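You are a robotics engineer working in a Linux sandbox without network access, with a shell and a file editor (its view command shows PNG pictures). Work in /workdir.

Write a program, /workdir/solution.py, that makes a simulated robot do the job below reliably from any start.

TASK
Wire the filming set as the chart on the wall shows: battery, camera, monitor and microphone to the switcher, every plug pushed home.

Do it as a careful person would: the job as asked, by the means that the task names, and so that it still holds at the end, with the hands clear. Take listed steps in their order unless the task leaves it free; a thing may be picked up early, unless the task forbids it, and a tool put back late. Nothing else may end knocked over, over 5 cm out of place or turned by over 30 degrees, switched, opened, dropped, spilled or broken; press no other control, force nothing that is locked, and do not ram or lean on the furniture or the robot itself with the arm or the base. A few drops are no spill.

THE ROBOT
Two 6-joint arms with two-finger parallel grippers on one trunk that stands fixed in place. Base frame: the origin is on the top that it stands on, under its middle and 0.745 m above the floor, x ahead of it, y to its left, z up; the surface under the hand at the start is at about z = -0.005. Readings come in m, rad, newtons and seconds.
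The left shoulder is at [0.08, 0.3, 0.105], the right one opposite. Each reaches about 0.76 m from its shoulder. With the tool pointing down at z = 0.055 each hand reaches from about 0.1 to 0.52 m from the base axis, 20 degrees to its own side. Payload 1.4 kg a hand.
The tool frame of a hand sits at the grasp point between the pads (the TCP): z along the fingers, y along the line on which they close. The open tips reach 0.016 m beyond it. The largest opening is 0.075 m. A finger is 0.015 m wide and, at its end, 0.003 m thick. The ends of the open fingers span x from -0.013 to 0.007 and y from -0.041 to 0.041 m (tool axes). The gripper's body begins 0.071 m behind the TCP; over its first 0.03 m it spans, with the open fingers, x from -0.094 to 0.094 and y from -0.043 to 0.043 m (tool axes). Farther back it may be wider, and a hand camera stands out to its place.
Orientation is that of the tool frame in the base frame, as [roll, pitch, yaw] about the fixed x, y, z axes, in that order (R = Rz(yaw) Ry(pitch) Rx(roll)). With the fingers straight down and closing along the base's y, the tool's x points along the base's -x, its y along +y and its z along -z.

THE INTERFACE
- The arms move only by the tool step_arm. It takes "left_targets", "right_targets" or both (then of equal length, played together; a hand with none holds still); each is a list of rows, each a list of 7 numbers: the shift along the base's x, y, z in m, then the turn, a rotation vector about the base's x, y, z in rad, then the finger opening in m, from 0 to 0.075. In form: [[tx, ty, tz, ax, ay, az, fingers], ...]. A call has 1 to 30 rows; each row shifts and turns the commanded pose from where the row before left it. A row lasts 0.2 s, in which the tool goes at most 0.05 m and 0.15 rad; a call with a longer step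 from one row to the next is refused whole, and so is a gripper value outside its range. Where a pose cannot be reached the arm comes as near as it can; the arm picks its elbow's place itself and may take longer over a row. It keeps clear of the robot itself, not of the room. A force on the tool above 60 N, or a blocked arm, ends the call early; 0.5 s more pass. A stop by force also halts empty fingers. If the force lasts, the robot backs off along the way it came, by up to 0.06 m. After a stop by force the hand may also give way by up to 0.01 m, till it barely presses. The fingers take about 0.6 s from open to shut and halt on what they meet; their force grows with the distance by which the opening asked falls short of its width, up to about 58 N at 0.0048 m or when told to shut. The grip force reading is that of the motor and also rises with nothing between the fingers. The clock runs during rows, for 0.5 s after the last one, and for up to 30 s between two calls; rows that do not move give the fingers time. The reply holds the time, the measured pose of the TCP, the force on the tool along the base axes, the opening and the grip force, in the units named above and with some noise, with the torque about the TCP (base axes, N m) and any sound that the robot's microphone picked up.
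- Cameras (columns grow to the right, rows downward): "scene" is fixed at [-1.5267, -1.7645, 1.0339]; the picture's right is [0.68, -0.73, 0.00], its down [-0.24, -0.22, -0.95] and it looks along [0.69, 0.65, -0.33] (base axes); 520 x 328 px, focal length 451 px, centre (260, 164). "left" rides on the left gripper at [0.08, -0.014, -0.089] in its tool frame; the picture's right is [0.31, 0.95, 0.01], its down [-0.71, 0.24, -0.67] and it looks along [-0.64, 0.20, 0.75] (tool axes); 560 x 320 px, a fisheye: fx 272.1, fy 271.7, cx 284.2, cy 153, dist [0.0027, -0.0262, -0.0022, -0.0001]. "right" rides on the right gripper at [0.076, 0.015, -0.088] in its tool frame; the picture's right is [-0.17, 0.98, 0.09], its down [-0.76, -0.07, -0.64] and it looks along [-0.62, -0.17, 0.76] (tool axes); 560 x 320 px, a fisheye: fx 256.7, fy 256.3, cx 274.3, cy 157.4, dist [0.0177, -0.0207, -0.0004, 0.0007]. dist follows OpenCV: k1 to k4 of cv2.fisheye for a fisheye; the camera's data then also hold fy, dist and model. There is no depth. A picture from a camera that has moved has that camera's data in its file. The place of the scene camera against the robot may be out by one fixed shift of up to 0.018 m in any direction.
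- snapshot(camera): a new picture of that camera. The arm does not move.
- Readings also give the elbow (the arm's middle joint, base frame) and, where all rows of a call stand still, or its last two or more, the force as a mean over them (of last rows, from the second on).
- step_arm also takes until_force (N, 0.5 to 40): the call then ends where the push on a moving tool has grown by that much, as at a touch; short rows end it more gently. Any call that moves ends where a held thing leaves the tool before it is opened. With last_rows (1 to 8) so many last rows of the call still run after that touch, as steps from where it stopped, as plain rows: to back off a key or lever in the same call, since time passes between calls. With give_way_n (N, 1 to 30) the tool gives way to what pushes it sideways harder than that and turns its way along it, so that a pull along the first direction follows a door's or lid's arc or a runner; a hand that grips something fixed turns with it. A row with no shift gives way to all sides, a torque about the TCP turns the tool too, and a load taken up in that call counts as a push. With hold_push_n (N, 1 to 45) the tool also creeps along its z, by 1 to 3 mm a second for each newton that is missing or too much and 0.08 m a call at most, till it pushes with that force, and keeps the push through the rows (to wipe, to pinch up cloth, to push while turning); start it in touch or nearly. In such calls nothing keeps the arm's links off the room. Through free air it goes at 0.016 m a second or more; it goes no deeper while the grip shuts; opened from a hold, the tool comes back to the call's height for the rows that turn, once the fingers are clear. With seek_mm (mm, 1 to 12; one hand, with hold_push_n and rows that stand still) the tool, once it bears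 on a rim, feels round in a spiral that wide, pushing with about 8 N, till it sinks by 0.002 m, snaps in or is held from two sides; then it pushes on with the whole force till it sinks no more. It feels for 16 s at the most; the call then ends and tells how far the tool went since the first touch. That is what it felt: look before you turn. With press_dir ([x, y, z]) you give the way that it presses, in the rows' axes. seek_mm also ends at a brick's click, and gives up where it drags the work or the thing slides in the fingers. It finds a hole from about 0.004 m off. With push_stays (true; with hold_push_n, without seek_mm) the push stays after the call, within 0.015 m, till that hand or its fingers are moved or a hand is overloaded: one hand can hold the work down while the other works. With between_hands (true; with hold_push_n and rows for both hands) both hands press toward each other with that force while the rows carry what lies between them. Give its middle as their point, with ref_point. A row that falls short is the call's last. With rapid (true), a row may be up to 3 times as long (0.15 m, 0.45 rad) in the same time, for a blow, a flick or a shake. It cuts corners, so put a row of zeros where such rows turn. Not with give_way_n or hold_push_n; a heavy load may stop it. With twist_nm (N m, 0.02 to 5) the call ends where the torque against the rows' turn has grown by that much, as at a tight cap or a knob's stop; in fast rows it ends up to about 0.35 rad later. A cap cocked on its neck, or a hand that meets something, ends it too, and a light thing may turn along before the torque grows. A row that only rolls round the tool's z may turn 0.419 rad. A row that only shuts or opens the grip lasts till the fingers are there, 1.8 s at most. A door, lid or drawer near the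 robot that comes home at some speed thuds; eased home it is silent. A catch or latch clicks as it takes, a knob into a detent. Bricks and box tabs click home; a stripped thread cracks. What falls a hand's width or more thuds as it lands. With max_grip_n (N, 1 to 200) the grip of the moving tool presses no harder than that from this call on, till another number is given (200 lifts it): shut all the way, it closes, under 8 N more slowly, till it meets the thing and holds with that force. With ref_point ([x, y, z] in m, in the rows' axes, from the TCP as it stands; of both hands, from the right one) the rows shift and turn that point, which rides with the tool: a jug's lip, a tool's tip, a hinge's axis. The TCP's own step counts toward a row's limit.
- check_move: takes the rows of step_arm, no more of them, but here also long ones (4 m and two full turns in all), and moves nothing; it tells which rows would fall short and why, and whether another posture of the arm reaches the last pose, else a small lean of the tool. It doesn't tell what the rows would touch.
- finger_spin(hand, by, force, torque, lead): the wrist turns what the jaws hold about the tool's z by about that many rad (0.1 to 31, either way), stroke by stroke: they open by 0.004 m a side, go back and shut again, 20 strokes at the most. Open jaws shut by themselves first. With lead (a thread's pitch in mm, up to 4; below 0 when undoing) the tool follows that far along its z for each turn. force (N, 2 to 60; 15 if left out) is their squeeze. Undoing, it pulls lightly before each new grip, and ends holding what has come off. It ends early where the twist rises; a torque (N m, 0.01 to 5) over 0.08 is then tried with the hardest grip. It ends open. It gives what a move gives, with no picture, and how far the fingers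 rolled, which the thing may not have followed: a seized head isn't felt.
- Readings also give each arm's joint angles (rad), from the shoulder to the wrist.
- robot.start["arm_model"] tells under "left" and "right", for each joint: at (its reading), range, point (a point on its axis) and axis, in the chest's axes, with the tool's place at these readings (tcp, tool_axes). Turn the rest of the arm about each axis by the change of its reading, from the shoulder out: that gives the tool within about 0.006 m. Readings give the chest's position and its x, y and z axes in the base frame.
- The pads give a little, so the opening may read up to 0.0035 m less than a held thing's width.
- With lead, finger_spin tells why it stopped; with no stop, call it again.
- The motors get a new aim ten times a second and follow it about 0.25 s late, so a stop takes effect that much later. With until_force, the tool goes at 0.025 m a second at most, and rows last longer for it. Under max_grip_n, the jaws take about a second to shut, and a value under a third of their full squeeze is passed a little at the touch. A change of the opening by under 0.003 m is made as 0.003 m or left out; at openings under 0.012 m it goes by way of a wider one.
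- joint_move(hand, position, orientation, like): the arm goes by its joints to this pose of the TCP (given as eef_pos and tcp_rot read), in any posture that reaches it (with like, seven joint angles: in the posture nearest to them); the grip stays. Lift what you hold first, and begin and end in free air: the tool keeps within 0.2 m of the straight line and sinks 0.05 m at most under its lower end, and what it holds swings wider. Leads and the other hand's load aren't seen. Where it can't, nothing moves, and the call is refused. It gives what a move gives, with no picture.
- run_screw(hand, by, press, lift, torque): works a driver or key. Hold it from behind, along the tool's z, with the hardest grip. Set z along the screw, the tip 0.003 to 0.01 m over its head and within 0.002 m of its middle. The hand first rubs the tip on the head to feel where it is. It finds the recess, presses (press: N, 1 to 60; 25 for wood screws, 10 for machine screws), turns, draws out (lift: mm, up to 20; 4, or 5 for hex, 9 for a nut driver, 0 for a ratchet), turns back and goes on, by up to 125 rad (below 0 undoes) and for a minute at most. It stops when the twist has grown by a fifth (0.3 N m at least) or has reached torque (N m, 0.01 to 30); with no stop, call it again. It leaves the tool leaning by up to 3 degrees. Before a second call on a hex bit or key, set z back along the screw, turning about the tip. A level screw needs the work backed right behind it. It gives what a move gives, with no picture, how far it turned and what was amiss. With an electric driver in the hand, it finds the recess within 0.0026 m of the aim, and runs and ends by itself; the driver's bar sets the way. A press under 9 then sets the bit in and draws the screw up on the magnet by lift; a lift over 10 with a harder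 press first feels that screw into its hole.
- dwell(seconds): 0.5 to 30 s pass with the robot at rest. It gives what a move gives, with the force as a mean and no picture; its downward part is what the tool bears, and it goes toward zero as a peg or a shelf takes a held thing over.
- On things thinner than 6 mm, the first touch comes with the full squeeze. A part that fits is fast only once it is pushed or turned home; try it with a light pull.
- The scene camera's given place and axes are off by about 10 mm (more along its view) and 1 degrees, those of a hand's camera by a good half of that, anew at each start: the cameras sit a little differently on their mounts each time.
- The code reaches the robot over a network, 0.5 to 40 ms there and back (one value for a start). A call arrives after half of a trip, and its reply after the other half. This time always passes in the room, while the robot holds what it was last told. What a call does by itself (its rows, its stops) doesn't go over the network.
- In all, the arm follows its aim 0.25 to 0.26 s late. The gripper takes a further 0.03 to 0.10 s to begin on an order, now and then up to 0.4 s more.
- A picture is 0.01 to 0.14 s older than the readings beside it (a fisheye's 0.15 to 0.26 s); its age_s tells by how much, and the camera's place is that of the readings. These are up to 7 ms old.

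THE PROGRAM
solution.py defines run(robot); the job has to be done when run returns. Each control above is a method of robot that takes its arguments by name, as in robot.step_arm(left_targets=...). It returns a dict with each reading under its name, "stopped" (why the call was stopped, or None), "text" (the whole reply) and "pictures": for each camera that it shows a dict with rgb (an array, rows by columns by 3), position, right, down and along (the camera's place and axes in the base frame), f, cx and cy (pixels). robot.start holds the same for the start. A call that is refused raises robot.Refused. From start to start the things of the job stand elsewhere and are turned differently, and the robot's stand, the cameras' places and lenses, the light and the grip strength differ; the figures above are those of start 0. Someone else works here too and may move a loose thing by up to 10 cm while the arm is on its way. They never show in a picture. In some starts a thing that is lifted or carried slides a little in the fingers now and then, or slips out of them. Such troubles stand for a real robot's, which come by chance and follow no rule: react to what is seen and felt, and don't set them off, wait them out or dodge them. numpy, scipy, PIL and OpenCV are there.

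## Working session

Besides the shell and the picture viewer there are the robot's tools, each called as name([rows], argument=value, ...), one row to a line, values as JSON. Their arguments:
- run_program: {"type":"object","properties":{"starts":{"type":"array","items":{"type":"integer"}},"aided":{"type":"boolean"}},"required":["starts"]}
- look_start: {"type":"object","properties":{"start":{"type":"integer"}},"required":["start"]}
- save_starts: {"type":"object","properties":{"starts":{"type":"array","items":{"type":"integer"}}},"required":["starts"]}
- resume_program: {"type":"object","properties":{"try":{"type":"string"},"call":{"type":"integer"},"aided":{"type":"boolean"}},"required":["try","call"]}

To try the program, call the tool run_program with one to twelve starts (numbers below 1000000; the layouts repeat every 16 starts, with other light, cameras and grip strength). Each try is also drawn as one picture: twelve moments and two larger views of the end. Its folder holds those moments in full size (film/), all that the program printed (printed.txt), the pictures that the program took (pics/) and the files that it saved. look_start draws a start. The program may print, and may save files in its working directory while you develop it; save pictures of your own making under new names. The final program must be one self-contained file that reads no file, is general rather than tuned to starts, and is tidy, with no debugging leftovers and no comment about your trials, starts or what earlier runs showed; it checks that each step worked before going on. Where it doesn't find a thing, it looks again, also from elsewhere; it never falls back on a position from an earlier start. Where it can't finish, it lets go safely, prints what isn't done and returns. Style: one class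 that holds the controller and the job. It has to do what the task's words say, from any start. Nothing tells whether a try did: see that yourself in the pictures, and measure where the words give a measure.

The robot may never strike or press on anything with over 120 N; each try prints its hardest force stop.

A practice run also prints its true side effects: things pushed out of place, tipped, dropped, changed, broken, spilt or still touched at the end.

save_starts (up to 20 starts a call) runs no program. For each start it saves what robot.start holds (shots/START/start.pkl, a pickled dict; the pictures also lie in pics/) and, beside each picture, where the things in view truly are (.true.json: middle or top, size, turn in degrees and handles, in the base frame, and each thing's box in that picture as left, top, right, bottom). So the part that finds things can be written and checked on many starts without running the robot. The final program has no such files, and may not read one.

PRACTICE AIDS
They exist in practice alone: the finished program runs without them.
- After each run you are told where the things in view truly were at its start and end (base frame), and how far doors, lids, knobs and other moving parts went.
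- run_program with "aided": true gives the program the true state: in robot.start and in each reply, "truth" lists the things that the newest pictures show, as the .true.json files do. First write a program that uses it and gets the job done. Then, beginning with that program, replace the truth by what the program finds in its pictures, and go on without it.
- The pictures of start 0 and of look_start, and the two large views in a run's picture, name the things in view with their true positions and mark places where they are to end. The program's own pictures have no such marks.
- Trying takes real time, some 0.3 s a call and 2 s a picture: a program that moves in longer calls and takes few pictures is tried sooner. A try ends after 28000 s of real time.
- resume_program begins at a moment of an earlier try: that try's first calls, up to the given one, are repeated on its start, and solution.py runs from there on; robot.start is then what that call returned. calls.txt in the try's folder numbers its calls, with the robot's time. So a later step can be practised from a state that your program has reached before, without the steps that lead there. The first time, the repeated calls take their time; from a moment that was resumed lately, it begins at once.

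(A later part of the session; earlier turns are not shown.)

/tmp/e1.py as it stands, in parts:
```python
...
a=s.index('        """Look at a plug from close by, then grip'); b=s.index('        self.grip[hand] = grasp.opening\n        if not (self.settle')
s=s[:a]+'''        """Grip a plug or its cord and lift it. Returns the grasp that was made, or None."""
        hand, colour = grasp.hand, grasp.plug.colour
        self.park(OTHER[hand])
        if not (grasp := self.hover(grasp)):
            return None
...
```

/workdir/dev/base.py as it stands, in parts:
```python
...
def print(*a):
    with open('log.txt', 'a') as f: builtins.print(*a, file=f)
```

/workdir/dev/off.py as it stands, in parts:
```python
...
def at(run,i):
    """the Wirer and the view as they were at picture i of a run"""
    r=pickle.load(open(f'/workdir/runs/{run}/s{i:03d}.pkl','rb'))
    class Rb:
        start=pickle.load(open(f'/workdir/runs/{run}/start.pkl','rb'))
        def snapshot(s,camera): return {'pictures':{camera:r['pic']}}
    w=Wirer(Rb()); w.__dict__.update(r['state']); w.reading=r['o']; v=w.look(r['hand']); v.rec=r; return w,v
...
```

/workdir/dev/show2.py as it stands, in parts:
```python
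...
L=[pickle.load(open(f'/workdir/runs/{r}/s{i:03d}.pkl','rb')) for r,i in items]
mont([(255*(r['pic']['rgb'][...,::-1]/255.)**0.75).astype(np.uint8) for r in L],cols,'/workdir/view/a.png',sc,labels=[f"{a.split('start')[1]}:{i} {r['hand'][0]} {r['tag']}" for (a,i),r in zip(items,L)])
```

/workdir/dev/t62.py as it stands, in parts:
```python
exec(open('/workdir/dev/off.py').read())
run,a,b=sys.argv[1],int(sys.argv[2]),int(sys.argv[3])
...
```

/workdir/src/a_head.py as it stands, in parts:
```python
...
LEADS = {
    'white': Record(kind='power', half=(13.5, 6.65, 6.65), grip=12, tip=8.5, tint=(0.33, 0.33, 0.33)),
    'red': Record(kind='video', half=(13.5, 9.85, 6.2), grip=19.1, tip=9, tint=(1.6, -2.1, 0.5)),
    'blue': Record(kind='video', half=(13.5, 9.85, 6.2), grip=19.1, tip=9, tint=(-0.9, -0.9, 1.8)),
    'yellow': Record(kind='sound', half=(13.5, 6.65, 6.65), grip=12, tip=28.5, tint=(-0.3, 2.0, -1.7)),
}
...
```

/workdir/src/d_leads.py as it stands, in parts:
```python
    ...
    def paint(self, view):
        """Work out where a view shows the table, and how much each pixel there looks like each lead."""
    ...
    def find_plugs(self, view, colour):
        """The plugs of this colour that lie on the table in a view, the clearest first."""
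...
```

```bash
cd /workdir; cat src/a_head.py src/d_leads.py; cat dev/off.py dev/ed.py
```

```text
"""Wire the filming set: battery, camera, monitor and microphone to the switcher."""
from collections import Counter
from functools import partial
from itertools import product
from types import SimpleNamespace as Record

import cv2
import numpy as np
from scipy.ndimage import grey_closing, grey_erosion
from scipy.spatial.transform import Rotation

UP = np.array([0.0, 0.0, 1.0])
SIDE = {'left': 1, 'right': -1}
OTHER = {'left': 'right', 'right': 'left'}

# The arms. A hand's position is that of its toe: the rear corner of the fingertips.
AXES = np.array([[0, 0, 1], [0, 1, 0], [0, 1, 0], [0, 1, 0], [-1, 0, 0], [0, 0, 1]], float)
TOE = np.array([0.0065, 0.0, 0.014])
LINKS = np.array([[0.02, 0, 0], [0, 0, 0.264], [-0.06, 0, 0.245], [0, 0, 0.0741], [0, 0, 0],
                  TOE + [0.0442, 0, 0.1662]])
LOWEST = np.array([-2.583, -1.536, 0.035, -1.536, -1.536, -2.059])
HIGHEST = np.array([2.583, 2.059, 3.054, 1.536, 1.536, 2.059])
STIFFNESS = np.array([170.0, 260.0, 260.0, 14.0, 14.0, 6.0])
# An arm's errors: six joint zeros, the camera's turn and shift on its mount, three sags, the foot's shift.
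NO_ERROR = np.zeros(18)
USUAL_ERROR = np.r_[np.zeros(12), 0.037, -0.04, 0.14, 0.002, 0, 0.003]
ERROR_SPREAD = np.r_[0.012, 0.012, 0.014, 0.04, 0.03, 0.035, [0.007] * 3, [0.005] * 3, 0.015, 0.04, 0.07, 0.003, 0.003, 0.004]
# The readings are about right in the middle of an arm's reach, so its foot makes up for the joint zeros.
FOOT_PER_ZERO = np.array([[0, -0.015, 0.24, 0.254, 0, 0], [-0.29, 0, 0, 0, -0.18, -0.05], [0, 0.27, 0.21, -0.05, 0, 0]])
WIDE = 0.075
PAD = np.array([-0.009, 0.0, -0.008])  # the middle of the pads, from the toe
# A fingertip's corners, from the toe: the toe, its outside, up the back, the front corner, up the front.
FINGERTIP = np.array([[0, 0, 0], [0, 2, 0], [0, 5.5, -22], [-13, 0, 0], [-22, 0, -12]]) / 1000
# Balls that cover a finger and the rest of the hand: x, y, z in the tool frame, radius (mm).
FINGER_BALLS = np.array([[5, 1.5, 13.5, 2.5], [-5, 1.5, 13.5, 2.5], [3, 3, -2, 4], [-17, 3, -2, 4],
                         [1, 6, -20, 6], [-29, 6, -20, 6], [-41, 8, -34, 8], [-4, 12, -50, 12],
                         [-30, 12, -46, 12], [-53, 11, -48, 11], [-68, 11, -59, 11]]) / 1000
HAND_BALLS = np.array([[-5, 35, -76, 16], [-5, -35, -76, 16], [-66, 35, -76, 16], [-66, -35, -76, 16],
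                       [-36, 35, -76, 16], [-36, -35, -76, 16], [-76, 0, -98, 20], [-44, 0, -110, 34],
                       [25, 0, -105, 16], [55, 0, -102, 16]]) / 1000
# The wider balls round the left hand's camera and rail that the robot won't let near its own arm.
GUARD_BALLS = np.array([[82, -21, -121, 21], [0, 53, -57, 10], [0, -53, -57, 10]]) / 1000

# The gear, in mm at nominal size, with the side on which to look for it first.
# Blocks: from and to behind the face, half width, height.
SOCKET_HEIGHT, DEPTH = 0.041, 0.122
GEAR = {
    'switcher': Record(side=0, width=254, name_size=11.7, blocks=[(0, 122, 127, 79)],
                       sockets=[(-103.5, 'power', '12 V', 11.7), (-62.1, 'video', 'IN 1', 11.7),
                                (-20.7, 'video', 'IN 2', 11.7), (20.7, 'video', 'OUT', 11.7),
                                (62.1, 'sound', 'MIC', 11.7), (103.5, 'sound', 'PHONES', 7.9)]),
    'battery': Record(side=1, width=80, name_size=11.7, blocks=[(0, 122, 40, 118), (20, 102, 8, 148)],
                      sockets=[(0, 'power', '12 V', 11.7)]),
    'camera': Record(side=1, width=94, name_size=11.7, blocks=[(0, 122, 47, 68), (0, 20, 20, 129), (20, 110, 42, 146)],
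                     sockets=[(0, 'video', 'VIDEO', 10.7)]),
    'monitor': Record(side=-1, width=100, name_size=11.7, blocks=[(0, 122, 50, 68), (35, 95, 78, 194)],
                      sockets=[(0, 'video', 'VIDEO', 10.7)]),
    'microphone': Record(side=-1, width=80, name_size=9.5, blocks=[(0, 122, 40, 68), (20, 110, 20, 210)],
                         sockets=[(0, 'sound', 'SOUND', 9.1)]),
}
# Where a piece can be lifted, in m: behind the face, height, width; and the hand's possible turns against it.
HANDLES = {'camera': (0.03, 0.118, 0.058, [0, 180]), 'battery': (0.062, 0.136, 0.011, [0, 180]),
           'microphone': (0.052, 0.168, 0.035, range(-90, 91, 15))}
LETTER_WIDTH = dict.fromkeys('ABCDHNRU', 0.722) | dict.fromkeys('EPSVXY', 0.667) | {
    'G': 0.778, 'I': 0.278, 'L': 0.611, 'M': 0.833, 'O': 0.778, 'T': 0.611, 'W': 0.944, '1': 0.556, '2': 0.556, ' ': 0.278}
DOTS = 8  # per mm, in the drawings of the faces

# The chart, in mm to the right of and below its first socket label: its bounds, and its texts with their x, y and size.
CHART = (-304, -96, 88, 192)
CHART_HEADINGS = [('LIVE AT SIX', -192, -73.5, 35.5), ('WIRING', 1, -74, 37), ('SWITCHER', 16.5, -32.5, 21.5)]
CHART_LABELS = [('12 V', 0, 0, 31), ('IN 1', -3, 34.5, 29), ('IN 2', -2, 69, 30), ('OUT', 1.5, 103.5, 30),
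                ('MIC', -2, 138, 30), ('PHONES', 23.5, 172.5, 25)]
CHART_NAMES = {'battery': 25, 'camera': 25, 'monitor': 25, 'microphone': 20}
# The batten that backs the gear: its middle, ahead and to the left of the chart's first label, and half its length.
BATTEN, BATTEN_HALF = np.array([-0.168, 0.068, 0.0]), 0.407

# The leads, in mm at nominal size: half sizes of a plug's body, the opening of fingers that hold it square,
# the length of its metal tip, and the mix of red, green and blue that brings out its colour.
LEADS = {
    'white': Record(kind='power', half=(13.5, 6.65, 6.65), grip=12, tip=8.5, tint=(0.33, 0.33, 0.33)),
    'red': Record(kind='video', half=(13.5, 9.85, 6.2), grip=19.1, tip=9, tint=(1.6, -2.1, 0.5)),
    'blue': Record(kind='video', half=(13.5, 9.85, 6.2), grip=19.1, tip=9, tint=(-0.9, -0.9, 1.8)),
    'yellow': Record(kind='sound', half=(13.5, 6.65, 6.65), grip=12, tip=28.5, tint=(-0.3, 2.0, -1.7)),
}
FLAT_SPREAD = np.array([0.008, 0.008, np.pi, 0, 0, 0])  # x, y, yaw, rise, roll and gap to the table of a loose plug
ASKEW_SPREAD = np.array([0.004, 0.004, 0.8, 0.3, 1.6, 0.025])  # the same where its cord holds it up
GRIP_POINT = np.array([-0.0085, 0.0, -0.005])  # the toe on a held plug, from the middle of its body
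TILTS = np.radians([37, 43, 32, 48])
# Turns of the hand against a lead that is only to be moved, and its tilts. The closing fingers turn the lead square.
SQUARE_WAYS = [0, np.pi], [0.05, 0.55]
ASKEW_WAYS = [-0.55, 0.55, np.pi - 0.55, np.pi + 0.55], [0.05, 0.55, 0.8]
FIRM_TILTS = np.radians([56, 52, 48, 43, 37, 32])  # the flatter the hand lies, the harder its wrist can push
ROLLS = np.radians([40, -40, 55, -55])  # of the hand about a round plug
STANDOFF = 0.038  # how far short of home a plug is first brought
SEAT_SPREAD = np.array([0.003, 0.0005, 0.0015, 0.015, 0.07, 0.01])  # shifts, yaw, rise and roll of a held plug
SLIP_SPREAD = np.array([0.007, 0.0005, 0.005, 0.015, 0.22, 0.01])  # the same after it has slipped
DEEP_SEAT = np.array([-0.014, 0, 0.008, 0, 0, 0])  # where a plug sits that was gripped while its cord held it up
LEAD_LENGTH, CORD_REACH = 0.46, 0.375
LANE = 0.23  # how far ahead the leads lie best: clear of both the robot and the gear
STEADY_PUSH, HARDEST_PUSH = 20, 40  # N; the arm bears more than the first only briefly
MOST_GIVE = 0.41  # rad; a joint that is held back by more counts as blocked
WIGGLE = 0.035 * np.array([[0, 0, 0], [0, 1, 0], [0, -1, 0], [0, 0, 1], [0, 0, -1], [0, 0, 0], [0, 0, 0]])
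PROBES = [(0, 0), (0, 1.5), (0, -1.5), (1.5, 0), (-1.5, 0)]  # mm to the left and up

# Poses of the left hand for looking: x, y, z, yaw, tilt. The right hand takes their mirror images.
SURVEY = [(0.2, 0.3, 0.17, 5, 38), (0.19, 0.26, 0.16, -15, 8), (0.2, 0.1, 0.17, -35, 12),
          (0.22, 0.12, 0.13, 15, 38), (0.23, 0.03, 0.13, -30, 40)]
LOOKOUTS = [(0.22, 0.1, 0.12, -15, 0), (0.22, 0.16, 0.12, -60, 0), (0.22, 0.2, 0.12, 20, -5),
            (0.22, 0.34, 0.12, -60, 8), (0.24, 0.34, 0.12, 65, 0)]
# Looks at the ends of the row, from before the switcher's face: how far to the hand's side, and yaw.
SIDE_LOOKS = [(0.27, 55), (0.42, -20), (0.52, -45), (0.15, 60), (0.36, 25), (0.2, 0), (0.05, -20)]
CHART_LOOKS = [(0.3, 0.2, 0.2, 0, 55), (0.3, 0.1, 0.22, -20, 65), (0.32, 0.0, 0.2, 10, 55)]
PARKED = (0.16, 0.38, 0.22, 35, 35)
# Close views for the calibration: which piece, counted from the hand's side; yaw, tilt, roll, height.
CLOSE_UPS = [(2, 0, 35, 25, 0.05), (2, 40, 25, -10, 0.06), (2, -50, 45, -20, 0.03), (1, 0, 30, -25, 0.05),
             (1, 30, 45, 10, 0.04), (0, 0, 35, 0, 0.05), (0, -30, 25, 20, 0.05)]


def turn(vector):
    """The rotation matrices of rotation vectors."""
    return Rotation.from_rotvec(np.reshape(vector, (-1, 3))).as_matrix().reshape(np.shape(vector) + (3,))


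def turn_between(first, second):
    """The rotation vectors, in the base frame, that take one orientation to another."""
    return Rotation.from_matrix(second @ np.swapaxes(first, -1, -2)).as_rotvec()


def ahead(yaw):
    return np.stack([np.cos(yaw), np.sin(yaw), 0.0 * yaw], -1)


def bearing(vectors):
    return np.arctan2(vectors[..., 1], vectors[..., 0])


def nearest(angle, other):
    """An angle, with so many full turns that it comes nearest to another."""
    return other + (angle - other + np.pi) % (2 * np.pi) - np.pi


def heading(yaw, rise=0.0, roll=0.0):
    """Axes (ahead, left, up) that head along yaw, rolled about that way and then raised."""
    return turn(np.multiply.outer(yaw, UP)) @ turn(np.multiply.outer(roll, [1, 0, 0])) @ turn(np.multiply.outer(rise, [0, -1, 0]))


def attitude(yaw, tilt, roll=0.0):
    """The orientation of a hand that heads along yaw with its fingers leaning forward by tilt."""
    return heading(yaw, tilt, roll) @ np.diag([-1.0, 1.0, -1.0])


def length(vectors):
    return np.linalg.norm(vectors, axis=-1)


def circle(count):
    angles = np.arange(count) * 2 * np.pi / count
    return np.stack([np.cos(angles), np.sin(angles)], -1)


def grid(*values):
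    """All combinations of these values, one to a row."""
    return np.stack(np.meshgrid(*values, indexing='ij'), -1).reshape(-1, len(values))


def climb(score, start, spread, rounds=7, count=300):
    """Random search for the best score, narrowing round the best trials. Returns the score and its place."""
    random = np.random.default_rng(0)
    trials = start + spread * random.uniform(-1, 1, (3 * count, len(spread)))
    for _ in range(rounds):
        scores = score(trials)
        best = trials[np.argsort(-scores)[:20]]
        steps = best[random.integers(20, size=count)] - best[random.integers(20, size=count)]
        trials = np.vstack([best, best[random.integers(8, size=count)] + steps * random.random((count, 1))])
    return scores.max(), best[0]


def fit(misses, start, prior, spread, tolerances):
    """Gauss-Newton fit near a prior. In each round, misses beyond that round's tolerance count less."""
    x = np.array(start, float)
    for tolerance in tolerances:
        miss = misses(x)
        slopes = np.array([misses(x + step) - miss for step in np.diag(spread) * 1e-3]) * 1e3
        weighted = slopes / (1 + (miss / tolerance) ** 2)
        x -= spread * np.linalg.solve(weighted @ slopes.T + np.eye(len(x)), weighted @ miss + (x - prior) / spread)
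    return x


    # ---------------------------------------------------------------- finding the leads

    def cover(self, view, eye, solids):
        """The pixels that convex solids cover, each given by points on its surface."""
        mask = np.zeros(view.grey.shape, np.uint8)
        for points in solids:
            points = points[(points - eye[0]) @ eye[1][:, 2] > 0.25 * length(points - eye[0])]
            if len(points):
                cv2.fillConvexPoly(mask, cv2.convexHull(self.project(view, eye, points).round().astype(np.int32)), 1)
        return mask > 0

    @staticmethod
    def skin(centres, radii):
        ways = grid(*[[-1, -0.001, 1]] * 3)
        return (centres[:, None] + radii[:, None, None] * ways / length(ways)[:, None]).reshape(-1, 3)

    @staticmethod
    def lattice(box, count, margin=0.0):
        return box[:3] + grid(*[np.linspace(-1, 1, count)] * 3) * (box[3:6] + margin) @ turn(-UP * box[6])

    def finger_cover(self, view, sides=(1, -1), margin=0.0015):
        finger = self.skin(FINGER_BALLS[:, :3] - TOE + [0, view.opening / 2, 0], FINGER_BALLS[:, 3] + margin)
        return self.cover(view, self.eye_on_hand(view.hand), [finger * [1, side, 1] for side in sides])

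    def paint(self, view):
        """Work out where a view shows the table, and how much each pixel there looks like each lead."""
        if view.paints:
            return view.paints
        eye, solids = self.eye(view), []
        rays = self.rays(view, eye, np.stack(np.meshgrid(*map(np.arange, view.grey.shape[::-1])), -1))
        view.ranges = np.float32((eye[0][2] - self.table - 0.006) / np.maximum(-rays[..., 2], 1e-3))
        view.ground = np.float32(eye[0] + rays * view.ranges[..., None])
        for boxes, lowest in ((self.obstacles(), 0.012), (self.blocks({'battery'} & set(self.gear)), 0)):
            solids += [np.maximum(self.lattice(np.array(box), 5, 0.003), [-1, -1, self.table + lowest]) for box in boxes]
        centres, radii = view.other_arm
        solids += [self.skin(centres[part], radii[part]) for part in np.split(np.arange(len(radii)), [11, 22, 35])]
        bare = ((view.ranges < 0.55) & (rays[..., 2] < -0.3) & (cv2.erode(view.rgb.max(2), np.ones((5, 5))) > 12)
                & ~self.cover(view, eye, solids) & ~self.finger_cover(view))
        view.bare = bare.astype(np.float32)
        rgb = view.rgb / (np.median(view.rgb[bare], 0) if bare.any() else 128)
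        view.tones = {colour: rgb @ np.float32(lead.tint) for colour, lead in LEADS.items()}
        for colour, tone in view.tones.items():
            view.paints[colour] = np.clip(4 * tone / (rgb.max(2) + 0.15) - 0.8, 0, 1) * bare
        light = usual = rgb.min(2)
        filled = np.where(bare, np.maximum(light, 0.85), cv2.dilate(light * bare, np.ones((9, 9))))
        for size in (91, 61, 41, 27, 19):
            wide = cv2.morphologyEx(filled, cv2.MORPH_OPEN, np.ones((size, size)))
            usual = np.where(size > np.minimum(0.028 * view.focal[0] / view.ranges, 90), wide, usual)
        usual = np.maximum(1.06 * usual, cv2.medianBlur(np.uint8(np.where(bare, 100 * light.clip(0.85, 2.5), 100)), 61) / np.float32(100))
        step = np.maximum(cv2.dilate(light, np.ones((5, 5))) / usual - 1, 0.28)
        coloured = cv2.dilate(sum(view.paints.values()) - view.paints['white'], np.ones((3, 3)))
        view.tones['white'] = 1.5 * np.where(coloured > 0.3, 1.1 * usual, light)
        view.paints['white'] = np.clip(2 * (light / usual - 1) / step - 0.5, 0, 1) * bare
        view.covered = np.maximum(1 - view.bare, sum(view.paints.values()))
        return view.paints

    def other_leads(self, view, colour):
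        """How much each pixel looks like any lead but this one. Wired ones count less, as they may hang high above it."""
        if colour not in view.others:
            own = self.paint(view)[colour]
< truncated lines 249-261 >
...circle(24)] for end in (-1, 1)])
        return points.reshape(-1, 3) * self.scale / 1000

    def outline(self, view, eye, points, count):
        """Pixels along the outlines of sets of points, with their outward normals and the length each stands for."""
        pixels = self.project(view, eye, points)
        corners = np.take_along_axis(pixels, np.argmax(pixels @ circle(24).T, -2)[..., None], -2)[..., None, :]
        sides = np.roll(corners, -1, -3) - corners
        spans = length(sides) + 1e-9
        return corners + sides * (np.arange(count)[:, None] + 0.5) / count, sides[..., ::-1] * [1, -1] / spans[..., None], spans / count

    def lying(self, view, colour, poses):
        """Middles and edge points of plugs that show over a spot (x, y) with some yaw, rise, roll and gap to the table."""
        points = self.plug_shape(colour) @ np.swapaxes(heading(*poses[:, 2:4].T) @ heading(0, 0, poses[:, 4]), 1, 2)
        eye, heights = self.eye(view)[0], self.table + np.abs(poses[:, 5:]) - points[..., 2:].min(1)
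        sights = np.c_[poses[:, :2], np.full(len(poses), self.table + 0.0065)] - eye
        middles = (eye + sights * (heights - eye[2]) / sights[:, 2:])[:, None]
        return middles, middles + points

    def plug_score(self, view, colour, poses):
        """How well the outlines of plugs in these poses fit a view, up to 1."""
        eye, paint, tone = self.eye(view), self.paint(view)[colour], view.tones[colour]
        middles, points = self.lying(view, colour, poses)
        pixels, normals, spans = self.outline(view, eye, points, 4)
        normals *= max(1.2, 0.0008 * view.focal[0] / length(middles[0, 0] - eye[0]))
        step = self.sample(tone, pixels - normals) - self.sample(tone, pixels + normals)
        inward = self.project(view, eye, middles + 0.003 * UP)[:, None] - pixels
        filled = self.sample(paint, pixels + inward * (0.55 if colour == 'white' else 0.3))
        scores = np.average(np.mean(step / np.hypot(step, 0.15) - 0.5 * (1 - filled), 2), 1, spans[..., 0])
        return scores - np.abs(poses[:, 3:]) @ [0.05, 0.02, 2]

    def ridge(self, view, colour, points, yaws):
        """How clearly a cord shows behind these points, running along these yaws, and how far it would be hidden there."""
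        eye, paints = self.eye(view), self.paint(view)
        line = points * [1, 1, 0] + (self.table + 0.004) * UP - np.linspace(0.006, 0.018, 5)[:, None, None] * ahead(yaws)
        flank = np.cross(line - eye[0], ahead(yaws))
        flank *= 0.007 / length(flank)[..., None]
        middle, *flanks = (self.sample(paints[colour], self.project(view, eye, line + side * flank)) for side in (0, 1, -1))
        hidden = self.sample(view.covered, self.project(view, eye, line)) - middle
        return (middle - np.maximum(*flanks)).mean(0), hidden.mean(0)

    def trace(self, views, colour, place):
        """Follow the cord from a plug for as long as it shows: x, y, the yaw back to the plug, and the way from it."""
        point, yaw = np.r_[place[:2], 0] - 0.02 * ahead(place[2]), place[2]
        cord, bends, blind = [], np.radians(np.arange(-88, 89, 4)), 0
        for behind in np.arange(0.03, 0.415, 0.01):
            seen, hidden = np.max([self.ridge(view, colour, point, yaw + bends) for view in views], 0)
            best = np.argmax(np.convolve(seen, [0.1, 0.25, 0.3, 0.25, 0.1], 'same') - 0.2 * np.abs(bends) - 0.3 * (np.abs(bends) > 0.7))
            blind = 0 if seen[best] > 0.45 else blind + 1
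            if seen[best] + hidden[best] < 0.3 or blind > 3:
                break
            yaw += bends[best]
            point = point - 0.01 * ahead(yaw)
            cord += [[*point[:2], yaw, behind]] * (not blind)
        return np.reshape(cord, (-1, 4))

    def buried(self, views, plug, others):
        """Whether the lead of one of these other plugs lies across a plug's cord, and so breaks its colour."""
        way = np.vstack([plug.place, plug.cord])
        line = np.stack([np.interp(np.arange(0.03, max(way[-1, 3], 0.04), 0.001), way[:, 3], column) for column in way.T[:3]], -1)
        middles = line * [1, 1, 0] + (self.table + 0.004) * UP
        points, clearness, breaks = middles[:, None] + np.linspace(-0.007, 0.007, 15)[:, None] * ahead(line[:, 2:] + np.pi / 2), [], []
        for view in views:
            paints, pixels = self.paint(view), self.project(view, self.eye(view), points)
            widths = self.sample(paints[plug.colour], pixels).sum(1)
            crossed = np.max([self.sample(paints[other.colour], pixels) for other in others], (0, 2)) > 0.5
            breaks.append(crossed & (widths < 0.25 * grey_closing(widths, 31) - 0.2))
            clearness.append(grey_erosion(self.sample(view.bare, pixels).min(1), 21) / length(middles - self.eye(view)[0]))
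        near = self.apart(middles, np.vstack([part for other in others for part in (other.place, other.cord)])) < 0.015
        return np.any(np.array(breaks)[np.argmax(clearness, 0), np.arange(len(line))] & near & (np.max(clearness, 0) > 1))

    @staticmethod
    def apart(points, others):
        """How far each point is from the nearest of the others, seen from above."""
        return length(points[..., None, :2] - others[:, :2]).min(-1, initial=1)

    def usual_loop(self, link):
        """The line along which a lead usually hangs between two sockets."""
        (first, second), share = (self.socket(*socket) for socket in link), np.linspace(0, 1, 81)[:, None]
        bulge = -3 * share * (1 - share) * (np.c_[1 - share, share] @ ahead(np.array([self.gear[name][3] for name, _ in link])))
        lines = first + (second - first) * share ** 2 * (3 - 2 * share) + np.multiply.outer(np.arange(0.02, 0.31, 0.004), bulge)
        ways = np.cumsum(length(np.diff(lines, axis=1, prepend=lines[:, :1])), 1)
        best = np.argmin(np.abs(ways[:, -1] - LEAD_LENGTH))
        heights = self.table + 0.004 + (SOCKET_HEIGHT - 0.004) * np.exp(-(3.5 * np.minimum(share, 1 - share)) ** 3)
        return np.hstack([np.interp(share * ways[best, -1], ways[best], column) for column in lines[best].T[:2]] + [heights])

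    def find_loop(self, views, colour):
        """The line along which a wired lead hangs; of one that is plugged in at one end, the part that stands out."""
        link = [socket for socket in self.seated if self.seated[socket] == colour]
        usual = self.usual_loop((link[0], link[-1]))
        if len(link) == 1:
            return usual[:14]
        angles, orders = np.linspace(0, np.pi, len(usual))[:, None], np.arange(1, 9)
        waves = np.clip(2.5 * np.sin(angles) - 0.5, 0, 1) * np.sin(angles * orders)
        spread = np.outer(orders ** -0.8, [0.04, 0.04, 0.012]).ravel()
        gaps = [cv2.distanceTransform(np.uint8(self.paint(view)[colour] < 0.5), cv2.DIST_L2, 5).clip(0, 60) for view in views]
        sights = [(view, self.eye(view), (1 - np.log1p(gap / 2)) * view.bare) for view, gap in zip(views, gaps)]

        def score(changes):
            lines = usual + waves @ changes.reshape(len(changes), -1, 3)
            seen = sum(self.sample(match, self.project(view, eye, lines[:, ::2])).mean(1) for view, eye, match in sights)
            stretch = length(np.diff(lines, axis=1)) * (len(usual) - 1) / LEAD_LENGTH - 1
            return (seen / np.sqrt(len(views)) - 2 * np.mean(stretch ** 2, 1) - 0.01 * length(changes / spread) ** 2
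                    - 100 * np.maximum(self.table - lines[..., 2], 0).mean(1))

        return usual + waves @ climb(score, 0 * spread, spread, rounds=100, count=150)[1].reshape(-1, 3)

    def find_loops(self, views):
        self.loops = np.vstack([self.loops[:0], *(self.find_loop(views, colour) for colour in set(self.seated.values()))])

    def find_end(self, views, colour):
        """A stand-in for a plug that doesn't show: the end of its cord, away from its socket. A list of one or none."""
        anchor, ends = self.anchor(colour), []
        for view in views:
            points = np.repeat(view.ground[self.paint(view)[colour] > 0.8][::15][:2500], 12, 0)
            yaws = np.arange(len(points)) * np.pi / 12
            for seed in np.argsort(-self.ridge(view, colour, points, yaws)[0])[:1] if len(points) else []:
                for yaw in yaws[seed] + [0, np.pi]:
                    for x, y, back, _ in self.trace(views, colour, np.r_[points[seed, :2], yaw])[-1:]:
                        place = np.r_[[x, y] - 0.02 * ahead(back)[:2], back + np.pi, 0]
                        cord = self.trace(views, colour, place)
                        score = 0.01 * min(len(cord), 15) + (length(place[:2] - anchor[0][:2]) if anchor else 0)
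                        ends += [Record(colour=colour, place=place, score=score, cord=cord, rolled=False, seen=False)] * (len(cord) > 9)
        return self.distinct(ends)[:1]

    def find_spots(self, view, colour, spot):
        """Where a close view shows the cord at, before and behind a spot that was seen from afar."""
        aside, twist = grid(np.arange(-0.04, 0.0405, 0.0005), np.radians(np.arange(-40, 41, 4))).T
        yaws, spots = spot[2] + twist, []
        for along in np.arange(max(-0.02, 0.04 - spot[3]), 0.025, 0.01):
            points = np.r_[spot[:2], 0] - along * ahead(spot[2]) + np.outer(aside, ahead(spot[2] + np.pi / 2))
            seen = np.mean([self.ridge(view, colour, points + lead * ahead(yaws), yaws)[0] for lead in (0.006, 0.018)], 0)
            best = np.argmax(cv2.blur(seen.reshape(-1, 21), (5, 9)).ravel() - 5 * np.abs(aside))
            spots += [[*points[best, :2], yaws[best], spot[3] + along]] * int(seen[best] > 0.6)
        return np.reshape(spots, (-1, 4))

    def find_plugs(self, view, colour):
        """The plugs of this colour that lie on the table in a view, the clearest first."""
        paint, plugs = self.paint(view)[colour], []
        depth = cv2.distanceTransform((paint > 0.5).astype(np.uint8), cv2.DIST_L2, 5) * view.ranges / view.focal[0]
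        for _ in range(25):
            pixel = np.unravel_index(np.argmax(depth), depth.shape)
            if depth[pixel] < (0.003 if colour == 'white' else 0.004):
                break
            depth[length(view.ground - view.ground[pixel]) < 0.02] = 0
            fits = partial(self.plug_score, view, colour)
            score, pose = climb(fits, np.r_[view.ground[pixel][:2], 0, 0, 0, 0], FLAT_SPREAD, count=120)
            if (0.55 if colour == 'white' else 0.2) < score < 0.9:
                better, other = climb(fits, pose, ASKEW_SPREAD, rounds=16)
                score, pose = (better - 0.03, other) if better - 0.03 > score else (score, pose)
            middle, yaws = self.lying(view, colour, pose[None])[0][0, 0], pose[2] + [0, np.pi]
            necks = middle - np.multiply.outer(np.outer([1, -1], np.linspace(0.017, 0.025, 5)), heading(*pose[2:4])[:, 0])
            necks = self.sample(paint, self.project(view, self.eye(view), necks)).mean(1)
            cords = [self.trace([view], colour, np.r_[pose[:2], yaw]) for yaw in yaws]
            rear = np.argmax([min(len(cord), 6) for cord in cords] + necks * (1 if colour == 'white' else 10))
            if score > 0.6 and len(cords[rear]) + (necks[rear] > 0.6) * (1 if colour == 'white' else 2) >= 2:
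                score += 0.01 * min(len(cords[rear]), 6) - 0.6 * max(view.ranges[pixel] - 0.3, 0)
                plugs.append(Record(colour=colour, place=np.r_[middle[:2], yaws[rear], 0], score=score, cord=cords[rear],
                                    rolled=LEADS[colour].kind == 'video' and abs(pose[4]) > 0.4, seen=True))
        return self.distinct(plugs)

    @staticmethod
    def distinct(plugs):
        kept = []
        for plug in sorted(plugs, key=lambda plug: -plug.score):
            if all(length(plug.place[:2] - other.place[:2]) > 0.025 for other in kept):
                kept.append(plug)
        return kept
import sys,glob,pickle,time
exec(''.join(open(f).read() for f in sorted(glob.glob('/workdir/src/[a-y]_*.py'))))
np.set_printoptions(precision=2,suppress=True,linewidth=200); d=np.radians
def load(run):
    L=[pickle.load(open(f,'rb')) for f in sorted(glob.glob(f'/workdir/runs/{run}/s[0-9]*.pkl'))]; n=int(run.split('start')[1])
    import os
    class Rb:
        start=pickle.load(open(f'/workdir/runs/{run}/start.pkl' if os.path.exists(f'/workdir/runs/{run}/start.pkl') else f'/workdir/shots/{n}/start.pkl','rb'))
        def snapshot(s,camera): return {'pictures':{camera:s.pic}}
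    w=Wirer(Rb()); V=[]; w.true={}
    for r in L:
        w.robot.pic=r['pic']; w.reading=r['o']; v=w.look(r['hand']); v.rec=r; v.tag=r['tag']; V.append(v)
        for t in r['truth'] or []:
            if t['name'] in GEAR and t['name'] not in w.true:
                a=d(t['yaw']+90); k=max(t['size'])/{'switcher':.254,'battery':.148,'camera':.146,'monitor':.194,'microphone':.21}[t['name']]; w.tk=k if t['name']=='switcher' else getattr(w,'tk',k); w.tz=t['foot_top_z'][0]
                c=np.array(t['centre'])-ahead(a)*t['size'][1]/2; w.true[t['name']]=np.r_[c[:2],w.tz+.041*k,a]
    return w,V

def at(run,i):
    """the Wirer and the view as they were at picture i of a run"""
    r=pickle.load(open(f'/workdir/runs/{run}/s{i:03d}.pkl','rb'))
    class Rb:
        start=pickle.load(open(f'/workdir/runs/{run}/start.pkl','rb'))
        def snapshot(s,camera): return {'pictures':{camera:r['pic']}}
    w=Wirer(Rb()); w.__dict__.update(r['state']); w.reading=r['o']; v=w.look(r['hand']); v.rec=r; return w,v
def moves(run,a,b):
    w,_=at(run,len(glob.glob(f'/workdir/runs/{run}/s[0-9]*.pkl'))-1); M=pickle.load(open(f'/workdir/runs/{run}/moves.pkl','rb'))
    for k,o in M:
        if a<=o['t']<=b:
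            h='left' if 'left_targets' in k else 'right'; w.reading=o; p,R=w.pose(h); q=w.joints(h)
            print('%.0f'%o['t'],h[0],len(k[h+'_targets']),np.round(p*1e3,1),np.round(np.degrees(q)),'cl %.0f'%(1e3*w.clearance(h,q,o[h+'_opening'])),np.round(o[h+'_wrist_force']),'op %.1f'%(o[h+'_opening']*1e3),str(o['stopped'] or '')[:60])
def survey_views(run,n=24,last=24):
    w,_=at(run,last); V=[at(run,i)[1] for i in range(n)]; return w,V
import glob,re
FILES=lambda: sorted(glob.glob('/workdir/src/*.py'))
def sub(*pairs,f=None):
    """replace unique strings in whichever src file holds them; warns and goes on"""
    for a,b in zip(pairs[::2],pairs[1::2]):
        hits=[(g,open(g).read()) for g in ([f] if f else FILES())]; n=sum(s.count(a) for _,s in hits)
        if n!=1: print('!! SUB',n,repr(a[:70])); continue
        for g,s in hits:
            if a in s: open(g,'w').write(s.replace(a,b))
def wrap(*pairs): sub(*pairs,f='/workdir/dev/wrap.py')
def method(name,text):
    """replace a whole method (with its decorator) in whichever src file holds it"""
    for f in FILES():
        s=open(f).read(); m=re.search(r'(    @\w+\n)?    def '+name+r'\(.*?(?=\n    (def |@|# ---)|\Z)',s,re.S)
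        if m:
            open(f,'w').write(s[:m.start()]+text.strip('\n')+'\n'*bool(text)+s[m.end()+(not text):]); return
    print('!! METHOD',name)
```

```bash
cd /workdir/dev; cat > t70.py <<'E'
exec(open('/workdir/dev/off.py').read())
ims=[]
for i in (73,85,86):
    w,v=at('044_start121',i)
    P=w.paint(v); print(i,v.hand,v.rec['tag'],np.median(v.rgb[v.bare>0],0))
    for c in LEADS:
        print(' ',c,[(np.round(p.place[:2]*1e3),round(p.score,2),len(p.cord)) for p in w.find_plugs(v,c)])
    ims.append(np.hstack([v.rgb,np.repeat(np.uint8(255*P['blue'])[...,None],3,2)]))
cv2.imwrite('/workdir/view/a.png',np.vstack(ims)[...,::-1])
E
OMP_NUM_THREADS=1 python t70.py
```

```text
73 right hover [170.54 177.01 184.36]
  white []
  red [(array([264., 295.]), np.float64(0.99), 30), (array([258., 261.]), np.float64(0.67), 0)]
  blue []
  yellow []
85 right hover [215.54 225.98 238.11]
  white []
  red []
  blue []
  yellow [(array([ 147., -372.]), np.float64(0.88), 9)]
86 right hover [225.76 235.75 248.28]
  white []
  red []
  blue []
  yellow [(array([ 148., -366.]), np.float64(0.84), 12)][ WARN:0@2.460] global loadsave.cpp:1063 imwrite_ Unsupported depth image for selected encoder is fallbacked to CV_8U.
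```

View /workdir/view/a.png

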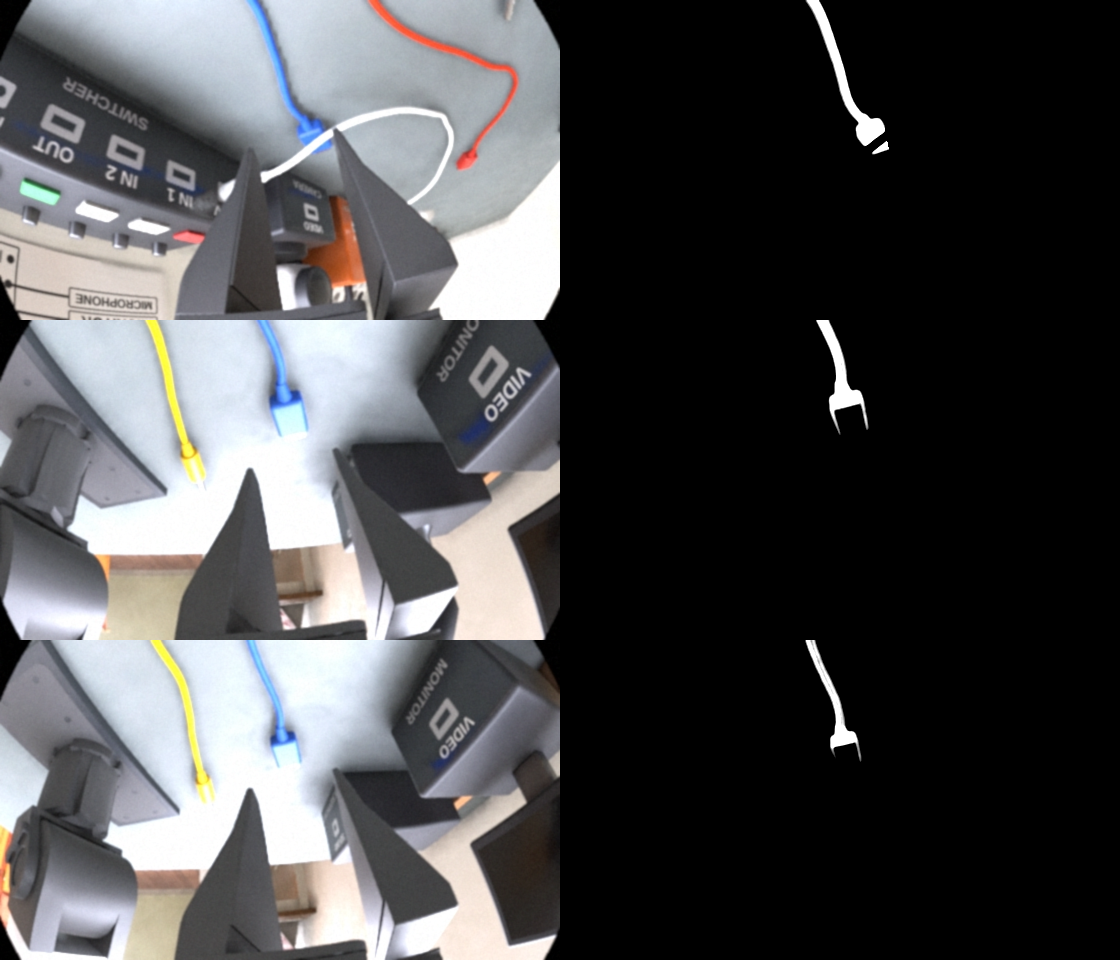

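```bash
cd /workdir/dev; cat > t71.py <<'E'
exec(open('/workdir/dev/off.py').read())
for i,pts in ((85,[(290,100),(290,80),(282,50),(250,100),(290,125),(195,145),(190,135),(330,200),(100,30)]),(86,[(287,112),(285,98),(275,65),(250,100),(287,132),(205,148)])):
    w,v=at('044_start121',i)
    P=w.paint(v); rgb=v.rgb/np.median(v.rgb[v.bare>0],0)
    for x,y in pts: print(i,(x,y),v.rgb[y,x],{c:round(float(v.tones[c][y,x]/(rgb[y,x].max()+.15)),2) for c in ('red','blue','yellow')})
E
OMP_NUM_THREADS=1 python t71.py; grep -n "def look" -A22 ../src/*.py | head -60
```

```text
85 (290, 100) [216.57 254.99 254.96] {'red': -0.18, 'blue': 0.01, 'yellow': 0.11}
85 (290, 80) [ 61.32 110.94 229.6 ] {'red': -0.08, 'blue': 0.93, 'yellow': -0.67}
85 (282, 50) [136.07 206.14 255.  ] {'red': -0.3, 'blue': 0.44, 'yellow': -0.15}
85 (250, 100) [228.52 238.32 253.93] {'red': 0.01, 'blue': 0.01, 'yellow': -0.02}
85 (290, 125) [250.9  254.87 254.96] {'red': 0.02, 'blue': -0.1, 'yellow': 0.07}
85 (195, 145) [254.57 254.65 207.39] {'red': -0.03, 'blue': -0.38, 'yellow': 0.31}
85 (190, 135) [254.58 249.05  93.17] {'red': -0.17, 'blue': -1.01, 'yellow': 0.89}
85 (330, 200) [254.79 254.73 254.9 ] {'red': 0.04, 'blue': -0.11, 'yellow': 0.06}
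85 (100, 30) [219.45 229.27 240.2 ] {'red': 0.0, 'blue': -0.01, 'yellow': 0.01}
86 (287, 112) [229.63 254.01 254.9 ] {'red': -0.1, 'blue': -0.03, 'yellow': 0.09}
86 (285, 98) [114.42 175.21 254.95] {'red': -0.2, 'blue': 0.61, 'yellow': -0.35}
86 (275, 65) [122.04 179.38 247.86] {'red': -0.2, 'blue': 0.54, 'yellow': -0.29}
86 (250, 100) [234.84 245.95 253.31] {'red': -0.01, 'blue': -0.03, 'yellow': 0.03}
86 (287, 132) [254.11 254.9  253.49] {'red': 0.03, 'blue': -0.12, 'yellow': 0.07}
86 (205, 148) [255.   255.   243.48] {'red': 0.02, 'blue': -0.18, 'yellow': 0.12}
../src/c_faces.py:12:    def look(self, hand):
../src/c_faces.py-13-        picture = self.listen(self.robot.snapshot(camera=hand))['pictures'][hand]
../src/c_faces.py-14-        offset, axes = self.mounts[hand]
../src/c_faces.py-15-        frame = self.camera_axes(picture) @ axes.T
../src/c_faces.py-16-        rgb = cv2.GaussianBlur(np.asarray(picture['rgb'], np.float32), (0, 0), 0.5)
../src/c_faces.py-17-        return Record(hand=hand, rgb=rgb, grey=rgb.min(2), opening=self.reading[hand + '_opening'],
../src/c_faces.py-18-                      motors=self.posture(hand, picture['position'] - frame @ offset, frame, NO_ERROR),
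../src/c_faces.py-19-                      focal=np.array([picture['f'], picture['fy']]), centre=np.array([picture['cx'], picture['cy']]),
../src/c_faces.py-20-                      bend=np.r_[picture['dist'][::-1], 1], marks={}, paints={}, others={},
../src/c_faces.py-21-                      other_arm=self.balls(OTHER[hand], self.joints(OTHER[hand]), self.grip[OTHER[hand]]))
../src/c_faces.py-22-
../src/c_faces.py-23-    def eye(self, view, error=None):
../src/c_faces.py-24-        """The true place and axes of the camera that took a view."""
../src/c_faces.py-25-        error = self.error[view.hand] if error is None else error
../src/c_faces.py-26-        toe, frame, _, _ = self.chain(view.hand, view.motors + self.offsets(view.hand, view.motors, error), error)
../src/c_faces.py-27-        offset, axes = self.eye_on_hand(view.hand, error)
../src/c_faces.py-28-        return toe + frame @ offset, frame @ axes
../src/c_faces.py-29-
../src/c_faces.py-30-    def eye_on_hand(self, hand, error=None):
../src/c_faces.py-31-        error = self.error[hand] if error is None else error
../src/c_faces.py-32-        return self.mounts[hand][0] + error[9:12], turn(error[6:9]) @ self.mounts[hand][1]
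../src/c_faces.py-33-
../src/c_faces.py-34-    @staticmethod
--
../src/e_pick.py:14:    def look_at(self, hand, toe, frame):
../src/e_pick.py-15-        """The view from a pose, or None where the hand doesn't get there."""
../src/e_pick.py-16-        self.park(OTHER[hand])
../src/e_pick.py-17-        self.grip[hand] = WIDE
../src/e_pick.py-18-        return self.look(hand) if self.travel(hand, toe, frame, still=2) else None
../src/e_pick.py-19-
../src/e_pick.py:20:    def look_from(self, hand, pose):
../src/e_pick.py-21-        return self.look_at(hand, *self.mirrored(hand, *pose)) or self.look(hand)
../src/e_pick.py-22-
../src/e_pick.py-23-    def search(self, colours, thorough):
../src/e_pick.py-24-        """Look over the table, from more and more places, for the loose plugs of these colours. Also returns the views."""
../src/e_pick.py-25-        found, plugs, views = {colour: [] for colour in colours}, {}, []
../src/e_pick.py-26-        wanted = {colour: self.loose_ends(colour) for colour in colours}
../src/e_pick.py-27-        first, second = sorted(SIDE, key=self.parked)
../src/e_pick.py-28-        for hand, pose in (*product([first], LOOKOUTS[:3]), *product([second], LOOKOUTS), *product([first], LOOKOUTS[3:])):
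../src/e_pick.py-29-            views.append(self.look_from(hand, pose))
../src/e_pick.py-30-            self.astray -= self.watch(views[-1])
../src/e_pick.py-31-            for colour in colours:
../src/e_pick.py-32-                found[colour] = self.distinct(found[colour] + self.find_plugs(views[-1], colour))
../src/e_pick.py-33-                for plug in found[colour]:
../src/e_pick.py-34-                    plug.cord = self.trace(views, colour, plug.place)
../src/e_pick.py-35-                # Glints on other things pass for white plugs, but have no cord.
../src/e_pick.py-36-                plugs[colour] = [plug for plug in found[colour]
../src/e_pick.py-37-                                 if plug.score > 0.65 and (colour != 'white' or len(plug.cord) > 7)][:wanted[colour]]
../src/e_pick.py-38-            clear = all(sum(plug.score > 0.85 for plug in plugs[colour]) == wanted[colour] for colour in colours)
../src/e_pick.py-39-            traced = all(sum(len(plug.cord) for plug in plugs[colour]) > 18 * wanted[colour] for colour in colours)
../src/e_pick.py-40-            if clear and not thorough and (traced or len(views) > 3):
../src/e_pick.py-41-                break
../src/e_pick.py-42-        return {colour: plugs[colour] or self.find_end(views, colour) for colour in colours}, views
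--
../src/f_insert.py:164:    def look_over(self, hand, socket):
../src/f_insert.py-165-        """Hold the plug above a socket, if need be to one side. Returns a view that shows both, or None."""
../src/f_insert.py-166-        for aside in (0, 0.025, -0.025):
../src/f_insert.py-167-            over = self.plug_pose(socket, [self.pin() - STANDOFF, aside, 0.04])
../src/f_insert.py-168-            if self.holds_square(hand) and self.travel(hand, *over, 0.03, self.held.tether, still=2) and self.holds_square(hand):
../src/f_insert.py-169-                view = self.look(hand)
```

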